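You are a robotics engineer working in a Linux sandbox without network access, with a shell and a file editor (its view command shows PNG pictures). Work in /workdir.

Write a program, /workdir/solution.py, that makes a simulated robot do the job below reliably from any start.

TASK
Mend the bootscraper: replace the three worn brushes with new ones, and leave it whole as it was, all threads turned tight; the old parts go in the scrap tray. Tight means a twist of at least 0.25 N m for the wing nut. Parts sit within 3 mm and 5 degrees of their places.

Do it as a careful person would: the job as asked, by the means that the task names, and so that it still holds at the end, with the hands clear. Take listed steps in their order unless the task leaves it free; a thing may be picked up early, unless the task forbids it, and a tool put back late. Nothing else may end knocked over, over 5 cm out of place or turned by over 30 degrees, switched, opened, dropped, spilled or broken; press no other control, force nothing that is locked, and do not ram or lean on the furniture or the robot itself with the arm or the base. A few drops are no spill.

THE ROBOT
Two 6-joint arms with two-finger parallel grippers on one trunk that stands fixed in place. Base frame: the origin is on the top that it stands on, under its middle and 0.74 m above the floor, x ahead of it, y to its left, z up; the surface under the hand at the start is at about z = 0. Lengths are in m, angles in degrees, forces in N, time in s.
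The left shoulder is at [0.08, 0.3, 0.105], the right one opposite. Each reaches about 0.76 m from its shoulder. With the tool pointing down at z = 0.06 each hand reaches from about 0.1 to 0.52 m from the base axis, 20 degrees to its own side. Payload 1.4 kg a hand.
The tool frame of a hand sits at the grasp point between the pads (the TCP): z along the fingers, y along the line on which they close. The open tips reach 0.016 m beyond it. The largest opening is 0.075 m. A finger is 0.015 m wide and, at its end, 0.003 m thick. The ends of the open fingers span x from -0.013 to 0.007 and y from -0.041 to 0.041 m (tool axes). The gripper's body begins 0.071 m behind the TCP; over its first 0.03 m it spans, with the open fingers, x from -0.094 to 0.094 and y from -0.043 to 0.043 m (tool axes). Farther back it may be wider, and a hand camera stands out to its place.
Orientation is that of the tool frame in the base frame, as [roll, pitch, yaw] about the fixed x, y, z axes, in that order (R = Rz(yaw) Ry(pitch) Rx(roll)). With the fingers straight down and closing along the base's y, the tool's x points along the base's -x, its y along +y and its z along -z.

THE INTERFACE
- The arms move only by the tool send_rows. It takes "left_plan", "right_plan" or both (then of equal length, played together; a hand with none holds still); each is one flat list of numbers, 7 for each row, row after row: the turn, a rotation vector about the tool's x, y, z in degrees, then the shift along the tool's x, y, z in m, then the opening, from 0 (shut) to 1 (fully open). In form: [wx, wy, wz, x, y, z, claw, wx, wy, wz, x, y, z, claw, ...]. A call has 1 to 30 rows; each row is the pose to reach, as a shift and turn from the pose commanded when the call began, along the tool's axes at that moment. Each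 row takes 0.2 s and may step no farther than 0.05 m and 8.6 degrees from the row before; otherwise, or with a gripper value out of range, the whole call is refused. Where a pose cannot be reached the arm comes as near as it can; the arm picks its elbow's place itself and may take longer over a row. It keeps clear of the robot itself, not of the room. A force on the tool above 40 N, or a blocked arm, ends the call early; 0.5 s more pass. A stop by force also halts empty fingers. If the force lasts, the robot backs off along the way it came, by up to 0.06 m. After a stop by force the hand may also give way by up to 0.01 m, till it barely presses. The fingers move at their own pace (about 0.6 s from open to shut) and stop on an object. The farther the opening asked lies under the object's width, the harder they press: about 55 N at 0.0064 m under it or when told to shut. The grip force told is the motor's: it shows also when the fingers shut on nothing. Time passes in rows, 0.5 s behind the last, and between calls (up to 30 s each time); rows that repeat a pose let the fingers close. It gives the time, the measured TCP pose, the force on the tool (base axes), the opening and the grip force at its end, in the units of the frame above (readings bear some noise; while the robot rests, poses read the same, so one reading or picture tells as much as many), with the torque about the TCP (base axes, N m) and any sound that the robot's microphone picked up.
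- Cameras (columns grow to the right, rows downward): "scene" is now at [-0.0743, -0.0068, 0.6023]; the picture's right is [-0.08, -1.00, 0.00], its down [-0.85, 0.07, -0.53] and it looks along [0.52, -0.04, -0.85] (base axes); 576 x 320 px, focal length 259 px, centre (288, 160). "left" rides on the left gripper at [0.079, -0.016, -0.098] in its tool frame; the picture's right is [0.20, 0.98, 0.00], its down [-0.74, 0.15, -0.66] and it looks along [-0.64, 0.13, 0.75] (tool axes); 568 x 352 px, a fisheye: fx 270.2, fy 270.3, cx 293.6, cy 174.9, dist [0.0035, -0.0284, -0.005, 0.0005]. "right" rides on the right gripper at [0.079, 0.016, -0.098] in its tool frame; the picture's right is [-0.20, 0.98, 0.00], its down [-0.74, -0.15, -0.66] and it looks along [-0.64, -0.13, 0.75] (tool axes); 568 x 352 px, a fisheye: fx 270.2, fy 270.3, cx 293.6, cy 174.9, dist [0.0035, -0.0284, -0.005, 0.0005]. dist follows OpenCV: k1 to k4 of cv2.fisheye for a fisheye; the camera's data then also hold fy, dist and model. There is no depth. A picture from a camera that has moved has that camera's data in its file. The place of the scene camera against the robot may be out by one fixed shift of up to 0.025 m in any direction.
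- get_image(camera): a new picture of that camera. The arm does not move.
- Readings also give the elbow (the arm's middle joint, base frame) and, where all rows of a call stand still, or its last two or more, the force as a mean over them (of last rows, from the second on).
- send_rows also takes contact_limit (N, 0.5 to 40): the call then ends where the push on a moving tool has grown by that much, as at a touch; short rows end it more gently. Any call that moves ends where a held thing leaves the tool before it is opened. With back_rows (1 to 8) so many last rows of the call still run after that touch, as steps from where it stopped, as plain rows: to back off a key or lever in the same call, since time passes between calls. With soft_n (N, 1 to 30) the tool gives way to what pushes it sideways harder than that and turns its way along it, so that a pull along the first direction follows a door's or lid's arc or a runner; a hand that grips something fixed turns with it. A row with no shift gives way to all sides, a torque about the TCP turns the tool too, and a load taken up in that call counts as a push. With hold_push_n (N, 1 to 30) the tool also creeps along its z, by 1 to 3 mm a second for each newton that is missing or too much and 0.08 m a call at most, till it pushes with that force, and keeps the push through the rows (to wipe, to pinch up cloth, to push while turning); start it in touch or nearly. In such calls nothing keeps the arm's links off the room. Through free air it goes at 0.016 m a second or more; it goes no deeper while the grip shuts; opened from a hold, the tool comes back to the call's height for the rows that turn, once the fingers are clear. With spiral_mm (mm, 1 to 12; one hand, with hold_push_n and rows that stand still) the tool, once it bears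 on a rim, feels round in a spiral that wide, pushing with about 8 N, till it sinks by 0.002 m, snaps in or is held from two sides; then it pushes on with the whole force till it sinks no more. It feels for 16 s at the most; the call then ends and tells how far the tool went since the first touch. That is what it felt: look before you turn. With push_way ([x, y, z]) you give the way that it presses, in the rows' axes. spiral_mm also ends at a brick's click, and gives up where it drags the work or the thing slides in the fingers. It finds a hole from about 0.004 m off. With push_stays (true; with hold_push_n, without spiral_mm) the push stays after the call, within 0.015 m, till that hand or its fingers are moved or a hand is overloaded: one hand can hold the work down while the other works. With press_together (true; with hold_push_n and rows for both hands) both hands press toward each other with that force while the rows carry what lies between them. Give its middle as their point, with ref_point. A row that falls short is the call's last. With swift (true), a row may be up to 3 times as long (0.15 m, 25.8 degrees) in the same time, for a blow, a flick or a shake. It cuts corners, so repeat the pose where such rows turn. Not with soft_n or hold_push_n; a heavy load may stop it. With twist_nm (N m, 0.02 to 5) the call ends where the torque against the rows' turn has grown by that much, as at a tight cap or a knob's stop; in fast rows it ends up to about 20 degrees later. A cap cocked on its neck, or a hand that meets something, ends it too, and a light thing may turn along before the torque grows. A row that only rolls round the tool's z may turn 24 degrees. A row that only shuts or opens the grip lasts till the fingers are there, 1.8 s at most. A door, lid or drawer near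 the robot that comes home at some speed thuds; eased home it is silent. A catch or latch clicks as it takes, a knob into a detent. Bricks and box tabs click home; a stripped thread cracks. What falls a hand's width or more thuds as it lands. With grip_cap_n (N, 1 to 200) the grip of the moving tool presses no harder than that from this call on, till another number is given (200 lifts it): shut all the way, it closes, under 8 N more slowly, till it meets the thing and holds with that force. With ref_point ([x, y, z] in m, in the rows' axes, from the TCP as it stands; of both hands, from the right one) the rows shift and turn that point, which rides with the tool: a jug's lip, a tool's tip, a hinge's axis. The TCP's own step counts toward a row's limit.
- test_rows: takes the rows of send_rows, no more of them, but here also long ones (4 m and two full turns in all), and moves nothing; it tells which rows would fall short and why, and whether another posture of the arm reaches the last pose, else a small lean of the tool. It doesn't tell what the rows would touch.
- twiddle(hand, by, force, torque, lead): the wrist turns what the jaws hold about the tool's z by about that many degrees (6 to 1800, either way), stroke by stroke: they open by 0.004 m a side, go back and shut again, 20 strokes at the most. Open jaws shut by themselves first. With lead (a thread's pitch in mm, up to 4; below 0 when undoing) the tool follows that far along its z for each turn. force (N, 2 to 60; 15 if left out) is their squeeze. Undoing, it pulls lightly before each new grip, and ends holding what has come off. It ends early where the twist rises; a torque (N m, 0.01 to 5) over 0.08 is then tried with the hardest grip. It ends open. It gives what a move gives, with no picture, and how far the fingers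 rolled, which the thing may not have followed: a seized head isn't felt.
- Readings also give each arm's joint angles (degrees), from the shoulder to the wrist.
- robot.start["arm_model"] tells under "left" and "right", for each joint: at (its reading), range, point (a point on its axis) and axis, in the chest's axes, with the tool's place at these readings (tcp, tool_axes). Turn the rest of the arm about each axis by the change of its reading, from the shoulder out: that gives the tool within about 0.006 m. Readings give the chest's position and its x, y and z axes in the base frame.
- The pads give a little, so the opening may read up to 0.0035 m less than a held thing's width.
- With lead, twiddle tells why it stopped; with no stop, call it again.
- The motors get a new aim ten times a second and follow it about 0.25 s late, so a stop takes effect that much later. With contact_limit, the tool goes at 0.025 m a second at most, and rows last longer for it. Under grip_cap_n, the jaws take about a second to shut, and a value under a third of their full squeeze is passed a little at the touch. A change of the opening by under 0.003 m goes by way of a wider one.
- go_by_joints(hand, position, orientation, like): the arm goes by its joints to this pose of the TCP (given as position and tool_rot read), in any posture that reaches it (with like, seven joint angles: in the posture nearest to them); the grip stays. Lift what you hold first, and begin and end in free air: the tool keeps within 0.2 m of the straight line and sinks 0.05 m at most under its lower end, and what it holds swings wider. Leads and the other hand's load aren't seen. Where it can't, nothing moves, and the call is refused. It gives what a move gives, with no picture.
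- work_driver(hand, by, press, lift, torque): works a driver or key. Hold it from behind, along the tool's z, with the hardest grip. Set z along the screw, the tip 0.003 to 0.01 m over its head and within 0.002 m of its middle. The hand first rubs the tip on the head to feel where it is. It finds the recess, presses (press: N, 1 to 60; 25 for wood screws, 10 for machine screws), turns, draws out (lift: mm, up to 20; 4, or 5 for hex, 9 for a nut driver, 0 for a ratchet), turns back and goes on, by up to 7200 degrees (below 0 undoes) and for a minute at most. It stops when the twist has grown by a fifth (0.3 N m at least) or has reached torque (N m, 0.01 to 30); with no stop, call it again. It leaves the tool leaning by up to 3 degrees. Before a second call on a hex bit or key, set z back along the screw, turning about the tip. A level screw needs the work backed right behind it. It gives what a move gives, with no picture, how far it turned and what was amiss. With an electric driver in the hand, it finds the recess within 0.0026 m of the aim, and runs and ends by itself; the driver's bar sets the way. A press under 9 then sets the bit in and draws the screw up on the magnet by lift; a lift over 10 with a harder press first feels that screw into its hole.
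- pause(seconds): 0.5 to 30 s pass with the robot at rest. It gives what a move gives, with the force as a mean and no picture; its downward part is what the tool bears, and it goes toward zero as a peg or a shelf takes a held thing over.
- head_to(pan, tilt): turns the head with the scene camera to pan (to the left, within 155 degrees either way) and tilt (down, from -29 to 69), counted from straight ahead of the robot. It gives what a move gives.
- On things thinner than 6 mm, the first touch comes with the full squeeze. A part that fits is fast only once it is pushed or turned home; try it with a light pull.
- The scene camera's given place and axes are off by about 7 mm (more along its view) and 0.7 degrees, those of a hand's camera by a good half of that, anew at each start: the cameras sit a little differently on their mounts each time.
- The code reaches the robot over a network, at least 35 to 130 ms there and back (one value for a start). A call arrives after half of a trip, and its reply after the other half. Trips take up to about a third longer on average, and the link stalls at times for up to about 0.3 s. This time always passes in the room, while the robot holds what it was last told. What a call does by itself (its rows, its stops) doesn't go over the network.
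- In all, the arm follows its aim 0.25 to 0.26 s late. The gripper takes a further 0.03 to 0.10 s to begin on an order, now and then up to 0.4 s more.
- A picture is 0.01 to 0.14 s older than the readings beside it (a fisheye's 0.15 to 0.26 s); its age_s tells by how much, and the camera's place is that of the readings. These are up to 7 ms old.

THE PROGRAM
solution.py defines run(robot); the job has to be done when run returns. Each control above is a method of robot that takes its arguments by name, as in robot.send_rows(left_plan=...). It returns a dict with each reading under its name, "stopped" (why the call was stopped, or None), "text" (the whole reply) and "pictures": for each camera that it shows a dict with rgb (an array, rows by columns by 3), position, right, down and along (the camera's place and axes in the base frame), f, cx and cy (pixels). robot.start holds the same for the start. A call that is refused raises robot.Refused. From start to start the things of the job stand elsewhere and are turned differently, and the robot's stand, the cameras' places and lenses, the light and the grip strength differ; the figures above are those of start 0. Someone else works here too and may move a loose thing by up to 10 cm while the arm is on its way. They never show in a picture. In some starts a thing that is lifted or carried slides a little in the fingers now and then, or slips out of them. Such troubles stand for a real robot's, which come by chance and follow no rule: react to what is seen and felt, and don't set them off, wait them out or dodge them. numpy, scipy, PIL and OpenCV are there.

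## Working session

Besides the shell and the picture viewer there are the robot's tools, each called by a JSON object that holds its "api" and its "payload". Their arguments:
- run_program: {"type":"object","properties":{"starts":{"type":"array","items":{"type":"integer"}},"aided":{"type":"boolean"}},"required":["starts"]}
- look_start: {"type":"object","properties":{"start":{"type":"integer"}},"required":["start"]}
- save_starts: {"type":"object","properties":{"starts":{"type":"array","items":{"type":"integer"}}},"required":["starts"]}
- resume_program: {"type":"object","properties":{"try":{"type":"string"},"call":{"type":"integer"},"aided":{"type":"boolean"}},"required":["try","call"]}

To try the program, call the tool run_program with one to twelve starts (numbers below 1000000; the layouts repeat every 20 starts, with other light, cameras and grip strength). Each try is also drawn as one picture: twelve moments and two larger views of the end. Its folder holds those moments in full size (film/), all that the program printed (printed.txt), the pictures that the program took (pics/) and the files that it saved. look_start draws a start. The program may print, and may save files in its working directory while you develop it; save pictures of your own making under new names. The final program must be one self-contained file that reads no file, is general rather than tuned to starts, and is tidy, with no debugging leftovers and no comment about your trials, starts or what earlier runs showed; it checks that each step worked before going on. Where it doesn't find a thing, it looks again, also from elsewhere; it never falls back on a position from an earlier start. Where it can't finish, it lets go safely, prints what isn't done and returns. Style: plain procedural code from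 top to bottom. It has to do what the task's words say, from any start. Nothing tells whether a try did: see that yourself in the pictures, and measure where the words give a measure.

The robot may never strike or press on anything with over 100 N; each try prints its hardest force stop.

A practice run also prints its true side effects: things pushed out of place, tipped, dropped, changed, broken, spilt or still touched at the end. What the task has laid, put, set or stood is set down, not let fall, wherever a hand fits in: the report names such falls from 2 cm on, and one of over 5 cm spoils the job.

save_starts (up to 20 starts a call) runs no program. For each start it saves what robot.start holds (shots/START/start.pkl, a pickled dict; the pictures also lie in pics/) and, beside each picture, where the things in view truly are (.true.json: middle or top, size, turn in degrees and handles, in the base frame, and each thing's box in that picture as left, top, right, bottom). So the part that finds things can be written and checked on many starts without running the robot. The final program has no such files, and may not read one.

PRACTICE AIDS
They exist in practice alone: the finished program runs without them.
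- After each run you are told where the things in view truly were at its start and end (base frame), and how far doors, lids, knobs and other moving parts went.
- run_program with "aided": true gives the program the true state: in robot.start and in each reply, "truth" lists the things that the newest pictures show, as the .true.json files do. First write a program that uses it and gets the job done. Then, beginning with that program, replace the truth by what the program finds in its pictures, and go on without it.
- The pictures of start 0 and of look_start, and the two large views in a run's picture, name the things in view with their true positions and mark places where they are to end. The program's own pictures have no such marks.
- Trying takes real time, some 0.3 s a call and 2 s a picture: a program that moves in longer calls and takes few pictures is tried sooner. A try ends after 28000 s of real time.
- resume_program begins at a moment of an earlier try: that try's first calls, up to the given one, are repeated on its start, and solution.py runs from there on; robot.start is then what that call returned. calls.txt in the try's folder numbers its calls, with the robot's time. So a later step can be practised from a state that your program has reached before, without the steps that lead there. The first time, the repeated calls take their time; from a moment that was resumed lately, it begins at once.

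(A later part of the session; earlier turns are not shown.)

```bash
cd /workdir/dev; cat d_track.py e_move.py
```

```text
# ---------------------------------------------------------------- what is where
# One Kalman filter holds the errors of both arms and of the scene camera, and the places (x, y, yaw) of the things.
# For each arm: joint offsets, play in the joints, the shift and tilt of its stand, and the camera's place on its mount.

OFFSETS, PLAY, SHIFT, TILT, CAMERA = slice(0, 6), slice(6, 12), slice(12, 15), slice(15, 17), slice(17, 23)
SCENE = np.arange(46, 52)
PLAY_SD = np.array([0.07, 0.05, 0.05, 0.08, 0.12, 0.1])
ARM_SD = np.r_[0.8, 0.4, 0.4, 3, 2.5, 3.5, PLAY_SD, [0.03] * 3, [0.012] * 2, [0.0035] * 3, [0.004] * 3]
SCENE_SD = np.r_[[0.016] * 3, [0.008] * 3]
SIGHT_SD = np.r_[[0.00015] * 3, [0.0012] * 3]
MOUNT = {"left": pose(rot([-0.5998, -0.4878, 1.3035]), [0.0786, -0.0162, -0.0973]),
         "right": pose(rot([-0.5153, -0.6327, 1.6894]), [0.0786, 0.0162, -0.0973])}

# A finger in mm, measured from its pad: two hulls around it, and the edges that the camera sees against the table.
FINGER_HULLS = [[(-8, 0, 16), (8, 0, 16), (8, 3, 16), (-8, 3, 16), (8, 8, -12), (8, 0, -12), (-28, 0, -12)],
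                [(8, 8, -12), (8, 0, -12), (-28, 0, -12), (8, 26, -55), (12, 26, -72), (9, 0, -72), (-52, 0, -47),
                 (-40, 28, -63)]]
FINGER_EDGES = [([(-4.0, 0, 15.9), (-14.1, 0, 5.5), (-40.7, 0, -31.6)], [(7, 1.5, 18.8), (7, 7.1, -11.9), (7, 21.8, -47.3)]),
                ([(-4.1, 0, 17.1), (-15.4, 0, 7.1), (-36.6, 0, -34.1)], [(7, 1.0, 21.1), (7, 7.1, -12.4), (7, 23.0, -50.3)])]

S = {}


def begin(robot):
    """Set up the filter. The arms' readings of the tool's position are right in their rest posture."""
    S.update(robot=robot, things={}, x=np.zeros(52), P=np.diag(np.r_[ARM_SD, ARM_SD, SCENE_SD] ** 2))
    S["arms"] = {name: new_arm(robot.start, name) for name in SIDE}
    for k, arm in enumerate(S["arms"].values()):
        arm.update(index=23 * k + np.arange(23), load=None, home=False)
        confirm(lambda x: tool(arm, x), arm["index"], np.array([0.002, 0.002, 0.002, 1, 1, 1]))


def mount(arm, x=None):
    return MOUNT[arm["name"]] @ nudge((S["x"] if x is None else x)[arm["index"]][CAMERA])


def stand(arm, errors):
    R, shoulder = rot([*errors[TILT], 0]), arm["points"][0]
    return pose(R, errors[SHIFT] + shoulder - R @ shoulder)


def tool(arm, x=None, q=None):
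    """Where the tool really is."""
    errors = (S["x"] if x is None else x)[arm["index"]]
    return stand(arm, errors) @ forward(arm, (arm["q"] if q is None else q) + errors[OFFSETS] + errors[PLAY])[0]


def eye(pic, x=None):
    """Where the camera really was when it took this picture."""
    x = S["x"] if x is None else x
    if pic["arm"]:
        return tool(pic["arm"], x, pic["q"]) @ mount(pic["arm"], x)
    return shift(*x[SCENE[:3]]) @ pic["given"] @ pose(rot(x[SCENE[3:]]))


def joints_for(arm, T, near=None):
    """The joint readings at which the tool is really at T, and the degrees left to the nearest limit."""
    errors = S["x"][arm["index"]]
    q, margin = inverse(arm, inv(stand(arm, errors)) @ T, near)
    q = q - errors[OFFSETS] - errors[PLAY]
    return q, min((q - arm["range"][:, 0]).min(), (arm["range"][:, 1] - q).min()) if margin > -99 else margin


def enter(name, kind, host=None, seat=None):
    """Enter a thing. Its host is the thing that it sits on, or the hand that holds it, or None; seat is its pose there."""
    S["things"][name] = dict(kind, name=name, index=len(S["x"]) + np.arange(3), host=host, seat=seat, lost=False)
    S["x"], S["P"] = np.pad(S["x"], (0, 3)), np.pad(S["P"], (0, 3))


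def put(name, T, sd, sd_yaw):
    """Note that a thing lies by itself at T, known to within sd (m) and sd_yaw (degrees)."""
    S["things"][name].update(host=None, rest=inv(flat(T)) @ T)
    i = S["things"][name]["index"]
    S["x"][i] = T[0, 3], T[1, 3], heading(T)
    S["P"][i, :] = S["P"][:, i] = 0
    doubt(name, sd, sd_yaw)


def doubt(name, sd, sd_yaw):
    i = S["things"][name]["index"]
    S["P"][i, i] += np.square([sd, sd, sd_yaw])


def place(name, x=None):
    thing = S["things"][name]
    if thing["host"] in SIDE:
        return tool(S["arms"][thing["host"]], x) @ thing["seat"]
    if thing["host"]:
        return place(thing["host"], x) @ thing["seat"]
    px, py, yaw = (S["x"] if x is None else x)[thing["index"]]
    return shift(px, py) @ turn(z=yaw) @ thing["rest"]


def hosted(host):
    return [name for name, thing in S["things"].items() if thing["host"] == host]


def standing():
    return [name for name in hosted(None) if not S["things"][name]["lost"]]


def assembly(name, key="boxes"):
    """The boxes or marks of a thing and of all that sits on it."""
    parts = [S["things"][part] for part in hosted(name)]
    return S["things"][name][key] + [(*b[:3], b[3] * (part["kind"] == "side brush"))
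                                     for part in parts for b in moved(part["seat"], part[key])]


def observe(model, index, match, least):
    """Match model(state), a pose in the camera's frame, to a picture; if it fits, update the filter."""
    prior, H = model(S["x"]), np.zeros((6, len(S["x"])))
    for i in index:
        x = S["x"].copy()
        x[i] += 1e-4
        H[:, i] = unnudge(inv(prior) @ model(x)) / 1e-4
    covariance = H @ S["P"] @ H.T + np.diag(SIGHT_SD ** 2)
    T, after, share = match(prior, covariance)
    change, info = unnudge(inv(prior) @ T), inv(covariance)
    surprise = change @ info @ change
    log("   fit %.2f surprise %.1f" % (share, surprise), (1000 * change[:3]).round(1), np.degrees(change[3:]).round(1))  #D
    if share < least or surprise > 60:
        return False
    gain = S["P"] @ H.T @ info
    S["x"] = S["x"] + gain @ change
    S["P"] = S["P"] - gain @ (covariance - after) @ gain.T
    return True


def confirm(model, index, sd):
    """Note that model(state), a pose, is right as it stands to within sd."""
    observe(model, index, lambda prior, covariance: (prior, inv(inv(covariance) + np.diag(sd ** -2.0)), 1.0), 1)


def finger_points(hull, opening, side):
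    corners = (np.array(hull) / 1000 + [0, opening / 2, 0]) * [1, side, 1]
    return np.concatenate([(t * corners[:, None] + (1 - t) * corners).reshape(-1, 3) for t in (0.25, 0.5)])


def scene_photo(pic=None):
    pic = classify(dict(pic or S["robot"].get_image(camera="scene")["pictures"]["scene"]))
    u, _, vt = np.linalg.svd(np.c_[pic["right"], pic["down"], pic["along"]])
    pic.update(arm=None, index=SCENE, given=pose(u @ vt, pic["position"]))
    pic["camera"] = eye(pic)
    note_photo(pic)  #D
    return pic


def masked(arm, pic, opening):
    """A picture from this hand's camera, with the hand itself masked out."""
    hidden = np.zeros(pic["rgb"].shape[:2], np.uint8)
    for side in -1, 1:
        for hull in FINGER_HULLS:
            uv = pixels(pic, apply(inv(mount(arm)), finger_points(hull, opening, side)))
            cv2.fillConvexPoly(hidden, cv2.convexHull(np.round(uv).astype(np.int32)), 1)
    hidden[292:, 120:480] = 1
    v, u = np.indices(hidden.shape)
    hidden[np.hypot(u - pic["cx"], v - pic["cy"]) > 272] = 1
    return dict(pic, arm=arm, index=arm["index"], q=arm["q"], camera=tool(arm) @ mount(arm),
                hidden=cv2.dilate(hidden, cv2.getStructuringElement(cv2.MORPH_ELLIPSE, (11, 11))) > 0)


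def photo(arm):
    """A picture from this hand's camera, once the arm is at rest."""
    update(S["robot"].pause(seconds=0.5))
    pic = masked(arm, classify(dict(S["robot"].get_image(camera=arm["name"])["pictures"][arm["name"]])), arm["gap"])
    note_photo(pic)  #D
    return pic


def see_fingers(pic):
    """Find the camera's place on the hand from the outline of the open fingers."""
    arm, pic = pic["arm"], dict(pic, hidden=np.zeros_like(pic["hidden"]))
    points, directions = [], []
    for side, (pad_edge, back_edge) in zip((arm["side"], -arm["side"]), FINGER_EDGES):
        for edge, counts, outward in (pad_edge, (4, 25), -side), (back_edge, (14, 18), side):
            corners = (np.array(edge) / 1000 + [0, arm["gap"] / 2, 0]) * [1, side, 1]
            for a, b, count in zip(corners, corners[1:], counts):
                points += [a + t * (b - a) for t in np.linspace(0, 1, count + 2)[1:-1]]
                directions += [outward * (b - a)] * count
    points, directions = np.array(points), np.array(directions)

    def shape(T):
        return points, edge_normals(pic, T, points, directions), np.full(len(points), DARK)

    return observe(lambda x: inv(mount(arm, x)), arm["index"][CAMERA], lambda *prior: fit(pic, *prior, shape), 0.7)


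def features(pic, name):
    """Functions from a thing's pose in the camera's frame to its outline and its tufts, with all else in the way."""
    back, arm, boxes = inv(eye(pic)), pic["arm"], assembly(name)
    others = [(back @ place(other), assembly(other)) for other in standing() if other != name]
    if arm and arm["load"] and arm["load"] is not S["things"][name]:
        others.append((inv(mount(arm)) @ arm["load"]["seat"], arm["load"]["boxes"]))
    gaps = S["things"][name]["kind"] == "new brush" and (lambda T: find_gaps(pic, T, [(T, boxes), *others]))
    return lambda T: outline(pic, T, boxes, others), gaps


def sighting(pic, name):
    """A thing's pose in the camera's frame as a function of the state, and the states that it depends on."""
    return lambda x: inv(eye(pic, x)) @ place(name, x), np.r_[pic["index"], S["things"][name]["index"]]


def see(pic, name, least=0.6):
    """Find a standing thing in the picture by its outline, near where it is expected."""
    log("  see", name)  #D
    return observe(*sighting(pic, name), lambda *prior: fit(pic, *prior, *features(pic, name)), least)


def measure(pic, name, sd, drops=(None,)):
    """A part's pose by this picture alone, tried from these depths under its expected place, and the share matched."""
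    prior = inv(eye(pic)) @ place(name)
    fits = [fit(pic, prior, np.diag(sd ** 2), *features(pic, name), None if drop is None else prior @ shift(z=-drop))
            for drop in drops]
    T, after, share = max(fits, key=lambda result: result[2])
    change = unnudge(inv(prior) @ T)  #D
    log("  measure", name, ["%.2f" % f[2] for f in fits], (1000 * change[:3]).round(1), np.degrees(change[3:]).round(1), "sd", (1000 * np.sqrt(np.diag(after))[:3]).round(1))  #D
    return eye(pic) @ T, share


def see_load(pic):
    """Measure where a held brush sits in the fingers, since it may have slid down in them."""
    arm, thing = pic["arm"], pic["arm"]["load"]
    if thing and thing["kind"] in SLIDES:
        T, share = measure(pic, thing["name"], np.r_[0.0015, 0.001, 0.005, 0.01, 0.04, 0.01], SLIDES[thing["kind"]])
        if share > 0.6:
            thing["seat"] = inv(tool(arm)) @ T


# ---------------------------------------------------------------- moving

BODY = cloud([box((-0.094, 0.094), (-0.043, 0.043), (-0.11, -0.071), DARK)])
ROBOT = [box((-0.1, 0.05), (-0.05, 0.05), (0, 0.7), DARK), box((-1, -0.04), (-1, 1), (0, 0.005), DARK)] + [
    part for y in (-0.3, 0.3) for part in (box((0.02, 0.1), (y - 0.105, y + 0.105), (0, 0.02), DARK),
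                                           box((0, 0.115), (y - 0.055, y + 0.055), (0, 0.16), DARK))]


def update(reply):
    """Take in a reply. The play of a joint that has moved is unknown again."""
    for arm in S["arms"].values():
        before = arm["q"]
        take_readings(arm, reply)
        kept = np.exp(-np.abs(arm["q"] - before) / 2)
        i = arm["index"][PLAY]
        S["x"][i] *= kept
        S["P"][i, :] *= kept[:, None]
        S["P"][:, i] *= kept
        S["P"][i, i] += (1 - kept ** 2) * PLAY_SD ** 2
    return reply


def holds(arm, thing):
    return -0.005 < arm["gap"] - thing["width"] < 0.003 and arm["squeeze"] > 5


def plan_for(arm, aims):
    rows = [unnudge(inv(arm["sent"]) @ forward(arm, aim)[0]) for aim in aims]
    claw = np.clip(arm["opening"] / OPEN, 0, 1)
    return {arm["name"] + "_plan": [float(v) for row in rows for v in (*np.degrees(row[3:]), *row[:3], claw)]}


def settle(arm):
    """Make the pose where the arm is its commanded pose."""
    position, orientation, angles = arm["told"]
    try:
        update(S["robot"].go_by_joints(hand=arm["name"], position=position, orientation=orientation, like=angles))
        arm["aim"] = inverse(arm, pose_from(position, orientation), arm["motors"])[0]
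        arm["sent"] = forward(arm, arm["aim"])[0]
    except S["robot"].Refused as why:
        log("REFUSED", why)  #D
        pass


def send(arm, aims, opening=None, **options):
    """Send joint aims as rows. Returns why the arm was stopped, or None."""
    arm.update(opening=arm["opening"] if opening is None else opening, home=False)
    rows, last, scale = [], arm["aim"], 3 if options.get("swift") else 1
    for aim in aims:
        distance, degrees = apart(forward(arm, last)[0], forward(arm, aim)[0])
        rows += list(np.linspace(last, aim, int(max(distance / 0.047, degrees / 8.3) / scale) + 2)[1:])
        last = aim
    for first in range(0, len(rows), 30):
        reply = update(S["robot"].send_rows(**plan_for(arm, rows[first:first + 30]), **options))
        arm["aim"] = rows[first:first + 30][-1]
        arm["sent"] = forward(arm, arm["aim"])[0]
        note_move(arm, reply, options)  #D
        stopped = reply["stopped"] or next((key for key in reply if "out of reach" in key), None)
        if stopped:
            arm["aim"], arm["sent"] = arm["motors"], arm["read"]
        if stopped and not reply["stopped"]:
            settle(arm)
        if arm["load"] and not holds(arm, arm["load"]):
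            thing, arm["load"] = arm["load"], None
            put(thing["name"], flat(place(thing["name"])), 0.03, 30)
            thing["lost"] = True
            raise Trouble("the %s slipped out of the fingers" % thing["name"])
        if stopped:
            return stopped
    return None


def strain(arm, q, press=0.0):
    """How far the motors must be aimed past q to bear the hand and its load, and to press down with this force."""
    T, J = forward(arm, q)
    lift = np.array([0, 0, arm["load"]["weight"] if arm["load"] else 0])
    lever = T[:3, :3] @ arm["load"]["seat"][:3, 3] if arm["load"] else np.zeros(3)
    return J.T @ np.r_[lift - [0, 0, press], np.cross(lever, lift)] / STIFFNESS - sag(arm, q)


def follow_joints(arm, path, opening=None, press=0.0, **options):
    """Follow joint readings, one a row, aiming ahead of friction and load."""
    q, aims = arm["q"], []
    lead = arm["aim"] - q - strain(arm, q)
    for goal in path:
        lead = np.clip(lead + 8 * (goal - q), -FRICTION - BACKLASH, FRICTION + BACKLASH)
        aims.append(np.clip(goal + lead + strain(arm, goal, press), *(arm["range"] + [0.2, -0.2]).T))
        q = goal
    return send(arm, aims, opening, **options)


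def leaned(arm, T, margin=2.0, near=None):
    """The joint readings for T, with the tool leaned away from the shoulder as far as it takes to be reached."""
    out, angle = rad(bearing(arm, T)), 0.0
    while angle < 55:
        tilt = rot(rad(angle) * np.array([np.sin(out), -np.cos(out), 0]))
        q, left = joints_for(arm, pose(tilt @ T[:3, :3], T[:3, 3]), near)
        if left >= margin:
            return q
        angle += np.clip((margin - left) / 1.5, 0.1, 5)
    raise Trouble("the %s hand cannot reach %s" % (arm["name"], T[:3, 3].round(2)))


def follow(arm, poses, opening=None, **options):
    """Follow true tool poses, one a row."""
    path = [arm["q"]]
    for T in poses:
        path.append(leaned(arm, T, 0.8, path[-1]))
    return follow_joints(arm, path[1:], opening, **options)


def go(arm, *goals, step=0.02, **options):
    """Go straight from pose to pose."""
    poses = [tool(arm)]
    for T in goals:
        distance, degrees = apart(poses[-1], T)
        poses += [blend(poses[-1], T, t) for t in np.linspace(0, 1, int(max(distance, degrees / 300) / step) + 2)[1:]]
    stopped = follow(arm, poses[1:], **options)
    log("    off", (1000 * (tool(arm) - goals[-1])[:3, 3]).round(1), np.degrees(rotvec(tool(arm)[:3, :3] @ goals[-1][:3, :3].T)).round(1))  #D
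    return stopped


def grip(arm, opening):
    return send(arm, [arm["aim"]], opening)


def hand_points(opening):
    """Points all over the hand but for the very ends of the fingers."""
    fingers = np.concatenate([finger_points(hull, opening, side) for hull in FINGER_HULLS for side in (-1, 1)])
    return np.r_[BODY, np.unique(fingers[fingers[:, 2] < 0.01].round(4), axis=0)]


def bulk(arm, opening):
    """Points all over the hand and what it holds."""
    held = [apply(arm["load"]["seat"], cloud(arm["load"]["boxes"]))] if arm["load"] else []
    return np.concatenate([hand_points(opening), *held])


def clearance(poses, points, reserved=()):
    """For each pose, how near these points come to the things, the robot's own stand and the table's ends."""
    points = np.array([apply(T, points) for T in poses], np.float32)
    room = np.full(len(poses), 0.1)
    beyond = [box((-1, 1), (end, 3 * end), (0, 1), DARK) for end in S["ends"].values()]
    for T, boxes in [(np.eye(4), ROBOT + beyond), *reserved] + [(place(name), assembly(name)) for name in standing()]:
        x, y, z = np.moveaxis(apply(inv(T), points), -1, 0)
        for low, high, _, _ in boxes:
            gaps = [np.abs(v - (a + b) / 2) - (b - a) / 2 for v, a, b in zip((x, y, z), low, high)]
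            room = np.minimum(room, np.maximum(np.maximum(gaps[0], gaps[1]), gaps[2]).min(1))
    return room


def joint_path(arm, stops):
    path = []
    for a, b in zip(stops, stops[1:]):
        distance, degrees = apart(forward(arm, a)[0], forward(arm, b)[0])
        path += list(np.linspace(a, b, int(max(distance / 0.038, degrees / 7.2) + 0.9) + 1)[1:])
    return path or stops[-1:]


def allowed(arm, poses):
    """Whether the robot's own check lets the arm pass through these poses."""
    make_way(arm)
    stops = [arm["aim"], *(leaned(arm, T) for T in poses)]
    path = [q for a, b in zip(stops, stops[1:]) for q in np.linspace(a, b, 7)[1:]]
    text = S["robot"].test_rows(**plan_for(arm, path))["text"]
    log("  TEST", (1000 * poses[-1][:3, 3]).round(), text[:300])  #D
    return "every row is in reach" in text


def at_reach(arm, T, distance):
    return shift(*(distance / reach(arm, T) - 1) * (T[:2, 3] - arm["points"][0][:2])) @ T


def travel(arm, T, opening=None):
    """Go to T through free air: up, in towards the shoulder, round, out and down, no higher than it takes."""
    ends, goal = (tool(arm), T), leaned(arm, T)
    points = bulk(arm, max(opening or 0, arm["gap"]))
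    swings = abs(wrap(bearing(arm, ends[0]) - bearing(arm, T))) > 12
    best = (-9, joint_path(arm, [arm["q"], goal]), 0, 0)
    for height in np.arange(min(ends[0][2, 3], T[2, 3]), 0.25, 0.02):
        up = [shift(z=max(height - end[2, 3], 0)) @ end for end in ends]
        near = [at_reach(arm, end, min(reach(arm, end), 0.33)) for end in up if swings]
        try:
            path = joint_path(arm, [arm["q"], *(leaned(arm, P) for P in [up[0], *near, up[1]]), goal])
        except Trouble:
            continue
        poses = [tool(arm, q=q) for q in [arm["q"], *path]]
        poses += [blend(A, B, 0.5) for A, B in zip(poses, poses[1:])]
        room = np.minimum(clearance(poses, points), [apply(P, points)[:, 2].min() for P in poses])
        way = np.array([[apart(P, poses[k])[0] for k in (0, len(path))] for P in poses])
        spare = np.minimum(room - np.minimum(0.018, (room[[0, len(path)]] - 0.003 + 0.25 * way).min(1)), 0).sum()
        best = max(best, (spare - height / 20, path, height, room.min()), key=lambda choice: choice[0])
        if best[0] > -(height + 0.02) / 20:
            break
    log(" travel height %.2f room %.1f rows %d" % (best[2], 1000 * best[3], len(best[1])))  #D
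    if follow_joints(arm, best[1], opening) or apart(tool(arm), T)[0] > 0.015:
        raise Trouble("the %s arm was held up on its way" % arm["name"])


def go_home(arm):
    if not arm["home"]:
        T = shift(0.2, arm["side"] * np.clip(abs(S["ends"][arm["name"]]) - 0.15, 0.3, 0.44), 0.15)
        travel(arm, T @ down(yaw=bearing(arm, T)))
        arm["home"] = True


def make_way(arm):
    go_home(S["arms"]["left" if arm["name"] == "right" else "right"])
```

```bash
cd /workdir/dev; cat f_find.py g_handle.py
```

```text
# ---------------------------------------------------------------- finding things

def spots(pics, kind, centre, radius, z=0.0, marks=None):
    """Poses at which the pictures show a thing of this kind, best first."""
    if not kind["marks"]:
        found = [hit for pic in pics if pic["arm"] for hit in spot_nut(pic, centre, min(radius, 0.15), z, 0.35)]
    else:
        found = spot(pics, marks or kind["marks"], kind["period"], centre, radius, z, kind.get("least", 0.3))
    log("  spots", [("%.2f" % score, (1000 * T[:3, 3]).round(), round(heading(T))) for score, T in found[:5]])  #D
    return [T for _, T in found if 0 < T[0, 3] < 0.75 and S["ends"]["right"] - 0.1 < T[1, 3] < S["ends"]["left"] + 0.1]


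def can_look(arm, T, opening):
    """Whether the hand and its load have room at T."""
    points = bulk(arm, opening)
    return (0.15 < reach(arm, T) < 0.55 and clearance([T], points)[0] > 0.015
            and apply(T, points)[:, 2].min() > 0.015)


def views(centre):
    """Ever more pictures of the table around a point: from the head, then from the hands."""
    for arm in S["arms"].values():
        go_home(arm)
    yield scene_photo()
    for arm in sorted(S["arms"].values(), key=lambda arm: reach(arm, shift(*centre))):
        out = bearing(arm, shift(*centre))
        for yaw in out, out - 35, out + 35:
            distance = np.clip(reach(arm, shift(*centre)) - 0.04, 0.2, 0.36)
            T = shift(*arm["points"][0][:2]) @ turn(z=yaw) @ down(distance, 0, 0.15)
            if abs(yaw) < 100 and can_look(arm, T, OPEN) and allowed(arm, [T]):
                travel(arm, T)
                yield photo(arm)
        go_home(arm)


def respot(pic, name, radius):
    """Search a picture for a standing thing within this radius of where it was."""
    thing, was = S["things"][name], place(name)
    twins = [place(other) for other in standing() if other != name and S["things"][other]["kind"] == thing["kind"]]
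    for T in spots([pic], thing, was[:2, 3], radius, was[2, 3], assembly(name, "marks")):
        if all(apart(T, twin)[0] > apart(T, was)[0] for twin in twins):
            before, turned = (S["x"].copy(), S["P"].copy()), heading(was) - heading(T)
            put(name, T @ turn(z=turned - wrap(turned, thing["period"])), 0.1, 30)
            sd = 0.0005 if thing["kind"] == "nut" else 0.01
            confirm(*sighting(pic, name), np.array([sd, sd, 1, 1, 1, rad(4)]))
            if not thing["boxes"][0][3] or see(pic, name, 0.55 if pic["arm"] else 0.35):
                return True
            S["x"], S["P"] = before
    return False


def vagueness(pic, name, goal):
    """How ill a picture taken from there would tell where goal lies on a thing (m)."""
    seen, arm = inv(eye(pic)) @ place(name), pic["arm"]
    if name != "base":
        held = [(inv(mount(arm)) @ arm["load"]["seat"], arm["load"]["boxes"])] if arm["load"] else []
        return 0.01 - 0.009 * in_sight(pic, held, apply(seen, cloud(S["things"][name]["boxes"]))).mean()
    edges, normals, colours = features(pic, name)[0](seen)
    edges, normals = edges[colours == BLUE], normals[colours == BLUE]
    prior_info = np.diag(np.r_[0.01, 0.01, 0.005, 0.015, 0.015, 0.04] ** -2.0)
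    info = align(pic, seen, edges, normals, pixels(pic, apply(seen, edges)), seen, prior_info, 1)[1]
    lever = np.c_[np.eye(3), -cross_matrix(apply(inv(place(name)), goal[:3, 3]))]
    return np.sqrt(np.trace(lever @ inv(info) @ lever.T))


def lookouts(arm, name, goal, opening):
    """Poses near goal for looking at a thing, best first."""
    points, options = bulk(arm, opening), []
    pic = masked(arm, S["robot"].start["pictures"][arm["name"]], opening)
    level, wide = flat(goal @ turn(y=180)) @ shift(z=goal[2, 3]), name in ("base", "tray")
    poses = [level @ down(-back, aside, up, yaw, -10) for back in (0, 0.04, 0.08, 0.12, 0.18) for up in (0.03, 0.08)
             for aside in (0, 0.07, -0.07, 0.14, -0.14)[:1 + 4 * wide] for yaw in (0, 30, -30)[:1 + 2 * wide]]
    for T in sorted(poses if wide else poses[1::2], key=lambda T: apart(T, goal)):
        cost = apart(T, goal)[0] / 150 + apart(T, goal)[1] / 80000
        if T[2, 3] > 0.2 or len(options) > 2 and cost + 0.001 > min(options)[0]:
            continue
        try:
            pic["q"] = leaned(arm, T)
        except Trouble:
            continue
        T = tool(arm, q=pic["q"])
        if can_look(arm, T, opening) and apply(T, points)[:, 0].max() < max(apply(goal, points)[:, 0].max(), 0.4) + 0.02:
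            options.append((cost + vagueness(pic, name, goal), len(options), T))
    log("  lookouts", len(options), [("%.1f" % (1000 * o[0]), (1000 * (inv(level) @ o[2])[:3, 3]).round(), round(heading(inv(level) @ o[2] @ turn(y=180)))) for o in sorted(options)[:2]])  #D
    return [T for _, _, T in sorted(options)]


def find(arm, name, goal, opening=None):
    """Go and find a thing on which the hand is to work at goal. If it is not near its place, raise Trouble."""
    make_way(arm)
    thing, was = S["things"][name], place(name)
    options = lookouts(arm, name, goal, opening or arm["gap"]) if thing["marks"] else []
    options, looks = options[:12] + [shift(z=thing.get("hover", 0.08)) @ goal], 0
    for T in options:
        if looks < 2 and (T is options[-1] or allowed(arm, [T])):
            travel(arm, T, opening)
            pic, looks = photo(arm), looks + 1
            see_load(pic)
            if name == "base" and see(pic, name, 0.65) or respot(pic, name, 0.05) or respot(pic, name, 0.2):
                break
    else:
        if not any(respot(other, name, 0.25) for other in views(was[:2, 3])):
            raise Missing("the %s is nowhere to be seen" % name)
        raise Trouble("the %s was not at its place" % name)
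    distance, degrees = apart(was, place(name))
    if distance > 0.025 or degrees > (12 if thing["marks"] else 35):
        raise Trouble("the %s was not at its place" % name)


def table_end(pics, side):
    """How far the bare table goes on beside a shoulder."""
    ys = side * np.arange(0.42, 0.8, 0.005)
    bare = np.max([overhead(pic, pic["maps"][GREY], np.arange(-0.02, 0.03, 0.005), ys, 0) for pic in pics], 0)
    return ys[np.argmax(np.r_[bare.mean(1)[:-1], 0] < 0.3)] - 0.015 * side


def survey():
    """Gauge the hand cameras, and find the bootscraper, the tray and the new brushes."""
    pics = [scene_photo(S["robot"].start["pictures"]["scene"])]
    update(S["robot"].head_to(pan=0, tilt=60))
    pics.append(scene_photo())
    S["ends"] = {name: table_end(pics, side) for name, side in SIDE.items()}
    log("ENDS", S["ends"])  #D
    for arm in S["arms"].values():
        go(arm, shift(z=0.05) @ tool(arm), step=0.03)
        for x in 0.2, 0.24, 0.17:
            follow_joints(arm, joint_path(arm, [arm["q"], leaned(arm, down(0.22, 0.3 * arm["side"], 0.16))]))
            go(arm, down(x, 0.3 * arm["side"], 0.11, 0, -15), step=0.03)
            if see_fingers(photo(arm)):
                break
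        go_home(arm)
    sides = [mark for seat in SIDE_SEATS.values() for mark in moved(seat, SIDE_BRUSH["marks"][:1])]
    wanted = [(["base"], BASE, BASE["marks"] + sides), (["tray"], TRAY, None),
              (["new brush %d" % k for k in (1, 2, 3)], NEW_BRUSH, None)]
    for pic in views((0.35, 0.3)):
        pics.append(pic)
        for names, kind, marks in wanted:
            found = [] if names[0] in S["things"] else spots(pics, kind, (0.33, 0.05), 0.6, 0, marks)
            for name, T in zip(names, found if len(found) >= len(names) else []):
                enter(name, kind)
                put(name, T, 0.03, 4)
        if all(names[0] in S["things"] for names, _, _ in wanted):
            break
    else:
        raise Missing("the bootscraper, the tray or a new brush is nowhere to be seen")
    for k, seat in enumerate(SOLE_SEATS):
        enter("worn brush %d" % (k + 1), WORN_BRUSH, "base", seat)
    for side in SIDE:
        enter(side + " side brush", SIDE_BRUSH, "base", SIDE_SEATS[side])
        enter(side + " wing nut", NUT, "base", NUT_SEATS[side])
    for name in hosted(None):
        respot(pics[2], name, 0.02)


# ---------------------------------------------------------------- picking up and setting down

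def frame(host):
    return place(host) if host else np.eye(4)


def nearer_arm(T):
    return min(S["arms"].values(), key=lambda arm: reach(arm, T))


def over_base(T):
    return bool(np.all(np.abs(apply(inv(place("base")), T[:3, 3])[:2]) < (0.11, 0.14)))


def ways_round(thing, seat):
    return [seat @ turn(z=yaw) for yaw in range(0, 360, thing["period"])]


def grip_pose(kind, x, yaw, lean):
    """The tool's pose on a part, with the ends of the pads at the part's gripping height."""
    pads = shift(y=kind["middle"]) @ turn(z=yaw) @ down(x, 0, kind["height"] + 0.00006 * lean, 0, lean)
    return pads @ shift(0.001, 0, -0.011)


def way_in(thing, T, G):
    """The poses of a tool that holds a part by G, from the mouth of the part's seat down to T."""
    pivot = turn(z=180 * (G[0, 0] > 0)) @ shift(0.092, 0.02) if thing["period"] == 180 else np.eye(4)
    return [T @ pivot @ shift(x / 1000, y / 1000, z / 1000) @ turn(x=-roll, y=pitch) @ inv(pivot) @ G
            for x, y, z, roll, pitch in thing["way_in"]]


def fits(arm, thing, T, G, on_base, room=0.003):
    """Whether the open hand has room to hold a part at T by G, and reaches all the way into its seat and out."""
    poses = [T @ G] + on_base * [shift(z=thing["entry"] + 0.008) @ T @ G, *way_in(thing, T, G)[:1]]
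    return (all(margin > 2 and q[2] > 33 and abs(q[5]) < 103 for q, margin in (joints_for(arm, P) for P in poses))
            and clearance(poses[:1], hand_points(thing["opening"]))[0] > room)


def can_descend(arm, T):
    return allowed(arm, [shift(z=0.06) @ T, T])


def choose_grip(name, host, seats):
    """A hand, its pose on the thing and its sideways tilt; if there is one, such that it also reaches a seat."""
    thing, T, choices = S["things"][name], place(name), []
    ends = [T] + [frame(host) @ seat for seat in seats[:1]]
    arms = [arm for arm in S["arms"].values() if arm is nearer_arm(T) or abs(bearing(arm, T)) < 73 and reach(arm, T) < 0.6]
    arms.sort(key=lambda arm: max(reach(arm, end) for end in ends))
    grips = [grip_pose(thing, x, yaw, lean) for lean in thing["leans"] for x in thing["offsets"] for yaw in (0, 180)]
    for tilt in (0,) if thing["host"] else (0, 5, -5, 10, -10):
        for G, arm in ((G, arm) for G in grips for arm in arms):
            if fits(arm, thing, T, tilted(G, tilt), over_base(T)):
                direct = not seats or G[2, 2] < -0.92 + 0.06 * (thing["period"] == 360) and any(
                    fits(arm, thing, frame(host) @ seat, G, host == "base") for seat in seats)
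                choices.append((arm, G, tilt))
                if direct and can_descend(arm, T @ tilted(G, tilt)):
                    return choices[-1]
        for arm, G, tilt in choices:
            if can_descend(arm, T @ tilted(G, tilt)):
                return arm, G, tilt
        choices = []
    raise Missing("no hand can take hold of the %s" % name)


def tilted(G, tilt):
    return shift(z=0.0004 * abs(tilt)) @ G @ turn(x=tilt)


def take_hold(arm, name, G):
    """Note that the hand holds this thing. The pads square it up; the rest is as it was measured."""
    thing = S["things"][name]
    off = unnudge(inv(place(name) @ G) @ tool(arm)) * [1, 0, 1, 0, 1, 0]
    thing.update(host=arm["name"], seat=inv(G @ nudge(off)), misses=0)
    arm["load"] = thing


def pick_up(arm, name, G, tilt):
    thing, T = S["things"][name], place(name)
    host, seat, grasp, entry = thing["host"], thing["seat"], tilted(G, tilt), thing["entry"] * over_base(T)
    opening = next((wide for wide in (OPEN, 0.062) if clearance([T @ grasp], hand_points(wide))[0] > 0.008), 0)
    find(arm, host or name, T @ grasp, OPEN)
    travel(arm, shift(z=thing["hover"]) @ place(name) @ grasp, max(opening, thing["opening"]))
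    if S["things"][host or name]["boxes"][0][3]:
        see(photo(arm), host or name, 0.7)
    note_truth(name)  #D
    go(arm, place(name) @ grasp, step=0.015)
    if apart(tool(arm), place(name) @ grasp)[0] > 0.006:
        raise Trouble("the fingers did not get down beside the %s" % name)
    grip(arm, 0)
    if not holds(arm, thing):
        raise Trouble("the fingers did not close on the %s" % name)
    take_hold(arm, name, G)
    note_truth(name)  #D
    lift(arm, entry)
    if thing["kind"] == "side brush" and host:
        held = thing["seat"]
        see_load(photo(arm))
        if apart(held, thing["seat"])[0] > 0.01:
            set_down(arm, host, seat, False)
            raise Trouble("the %s slid in the fingers" % name)
    if doorway(arm, tool(arm)) is not None:
        go(arm, doorway(arm, tool(arm)))
    note_truth(name)  #D


def doorway(arm, T):
    """If the load is hemmed in above T, as between the studs: the pose a step nearer where it is free."""
    nearer = T @ shift(y=-0.04 * np.sign(T[0, 1]))
    room = clearance([shift(z=0.02) @ P for P in (T, nearer)], bulk(arm, arm["gap"]))
    return nearer if room[0] < 0.01 < room[1] else None


def lift(arm, entry):
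    above = shift(z=entry + 0.015) @ tool(arm)
    go(arm, above, step=0.012)
    if tool(arm)[2, 3] < above[2, 3] - 0.012:
        raise Trouble("the %s does not come up" % arm["load"]["name"])


def free_spots(kind, arms, reserved=()):
    """Poses on the table with room for a thing, best first: off to one hand's side, or handy for both."""
    spots = [shift(x, y) @ turn(z=yaw) for x in np.arange(0.02, 0.45, 0.02) for y in np.arange(-0.6, 0.61, 0.02)
             if all(0.18 < reach(arm, shift(x, y)) < 0.42 for arm in arms) for yaw in (0, 45, 90, 135)]
    room = clearance(spots, cloud(kind["boxes"], 0.025), reserved)
    cost = -4 * np.minimum(room, 0.05)
    for k, T in enumerate(spots):
        far = max(reach(arm, T) for arm in arms)
        cost[k] += far + abs(T[0, 0]) / 20 - min(T[0, 3], 0.16) if len(arms) > 1 else 0.4 * abs(far - 0.24) + 0.5 * max(0.2 - abs(T[1, 3]), 0)
    return [spots[k] for k in np.argsort(cost) if room[k] > 0.022]


def parking(arm, relay):
    """Where to put the held thing for now. Room is kept for handing brushes over and for the side brushes."""
    thing, both, reserved = arm["load"], list(S["arms"].values()), []
    if not relay:
        reserved = [(T, [box((-0.1, 0.1), (-0.032, 0.032), (0, 0.04), DARK)]) for T in free_spots(NEW_BRUSH, both)[:1]]
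        for name in hosted("base") if thing["kind"] == "nut" else []:
            if name.endswith("side brush"):
                reserved += [(T, SIDE_BRUSH["boxes"]) for T in free_spots(SIDE_BRUSH, [nearer_arm(place(name))], reserved)[:1]]
    for arms, kept, room in (both if relay else [arm], reserved, 0.02), (both if relay else [arm], [], 0.008), ([arm], [], 0.003):
        for T in free_spots(thing, arms, kept)[:80]:
            for way in T, T @ turn(z=180):
                if fits(arm, thing, way, inv(thing["seat"]), False, room) and can_descend(arm, way @ inv(thing["seat"])):
                    return way
    raise Missing("there is no room on the table for the %s" % thing["name"])


FEEL = [(0, 0)] + [(r * np.cos(a), r * np.sin(a)) for r, n in ((0.002, 6), (0.004, 6)) for a in rad(np.arange(n) * 360 / n)]


def feel_for_stud(arm, goal, entry):
    """Lower a part over the end of its stud, trying at goal and then round about it."""
    depth = min(entry, 0.012)
    for dx, dy in FEEL:
        go(arm, shift(dx, dy, entry + 0.005) @ goal, step=0.008)
        note_truth(arm["load"]["name"])  #D
        go(arm, shift(dx, dy, entry - depth) @ goal, step=0.005, press=1)
        log("  sunk %.1f" % (1000 * (goal[2, 3] + entry - tool(arm)[2, 3])))  #D
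        if tool(arm)[2, 3] < goal[2, 3] + entry - 0.6 * depth:
            return True
        go(arm, shift(dx, dy, entry + 0.012) @ goal)
    return False


def approach(arm, host, seat):
    """Carry the held thing to just above its seat, and measure both anew."""
    thing = arm["load"]
    entry = thing["entry"] * (host == "base")
    if host:
        find(arm, host, shift(z=entry) @ frame(host) @ seat @ inv(thing["seat"]))
    above = shift(z=0.045 if host == "tray" else entry + 0.018) @ frame(host) @ seat
    door = doorway(arm, above @ inv(thing["seat"]))
    travel(arm, above @ inv(thing["seat"]) if door is None else door)
    if host == "base" or thing["kind"] in SLIDES:
        pic = photo(arm)
        see_load(pic)
        if host:
            see(pic, host, 0.75)
    if door is not None:
        go(arm, shift(z=entry + 0.018) @ frame(host) @ seat @ inv(thing["seat"]), step=0.012)


def set_down(arm, host, seat, afresh=True):
    """Lower the held thing onto the table or into its seat till it bears there, and let go."""
    thing = arm["load"]
    if afresh:
        approach(arm, host, seat)
    T, G, entry = frame(host) @ seat, inv(thing["seat"]), thing["entry"] * (host == "base")
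    note_truth(thing["name"])  #D
    if not entry or not afresh or thing["kind"] == "new brush" or feel_for_stud(arm, T @ G, entry):
        if entry and thing["way_in"]:
            go(arm, *way_in(thing, T, G), step=0.006 if thing["kind"] == "new brush" else 0.01)
        go(arm, T @ G, step=0.01, press=4)
    note_truth(thing["name"])  #D
    log("  short %.1f" % (1000 * (tool(arm)[2, 3] - (T @ G)[2, 3])))  #D
    if tool(arm)[2, 3] > (T @ G)[2, 3] + (0.004 if entry else 0.012):
        thing["misses"] += 1
        go(arm, shift(z=entry + 0.025) @ T @ G, step=0.012)
        raise Trouble("the %s did not go down into its place" % thing["name"])
    let_go(arm)
    if host:
        thing.update(host=host, seat=seat)
    note_truth(thing["name"])  #D
    go(arm, shift(z=thing["hover"]) @ tool(arm), step=0.015)
    if entry and thing["kind"] in SLIDES:
        check_seat(arm, thing["name"])
    note_truth(thing["name"])  #D


def check_seat(arm, name):
    """Make sure that a brush has stayed down and straight in its seat."""
    pic = photo(arm)
    see(pic, "base", 0.75)
    T, share = measure(pic, name, np.r_[0.003, 0.003, 0.005, 0.04, 0.04, 0.03])
    distance, degrees = apart(T, place(name))
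    if share > 0.7 and (distance > 0.006 or degrees > 5):
        put(name, T, 0.002, 1)
        raise Trouble("the %s sits askew" % name)


def let_go(arm):
    """Stop pressing, then open the fingers a little."""
    thing, arm["load"] = arm["load"], None
    put(thing["name"], flat(place(thing["name"])), 0.003, 3)
    go(arm, shift(z=0.0005) @ tool(arm))
    grip(arm, thing["width"] + 0.012)


def bring(name, host=None, seats=()):
    """Carry a part to one of these seats, or to a free spot; by way of the table if no hand reaches both ends."""
    thing = S["things"][name]
    seats = [way for seat in seats for way in ways_round(thing, seat)]
    for _ in range(12):
        try:
            if thing["lost"]:
                search(name)
            if thing["host"] not in SIDE:
                pick_up(*choose_grip_logged(name, host, seats))
            arm = S["arms"][thing["host"]]
            for seat in seats if thing["misses"] < 2 else ():
                if fits(arm, thing, frame(host) @ seat, inv(thing["seat"]), host == "base"):
                    return set_down(arm, host, seat)
            set_down(arm, None, parking(arm, bool(seats) and not thing["misses"]))
            if not seats:
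                return None
        except Trouble as trouble:
            recover(trouble)
    raise Missing("the %s could not be brought to its place" % name)


def choose_grip_logged(name, host, seats):
    arm, G, tilt = choose_grip(name, host, seats)
    log("GRIP", name, arm["name"], G[:3, 3].round(3), "lean %.0f" % np.degrees(np.arccos(-G[2, 2])), tilt)  #D
    return arm, name, G, tilt


def recover(trouble):
    """Free an empty hand that is down among the things."""
    print("Trying again:", trouble)
    log("TROUBLE", trouble)  #D
    for arm in S["arms"].values():
        if not arm["load"] and not arm["home"]:
            grip(arm, max(arm["gap"] + 0.01, 0.052))
            go(arm, shift(z=np.clip(0.1 - tool(arm)[2, 3], 0.025, 0.06)) @ tool(arm))
        if not arm["home"]:
            settle(arm)
```

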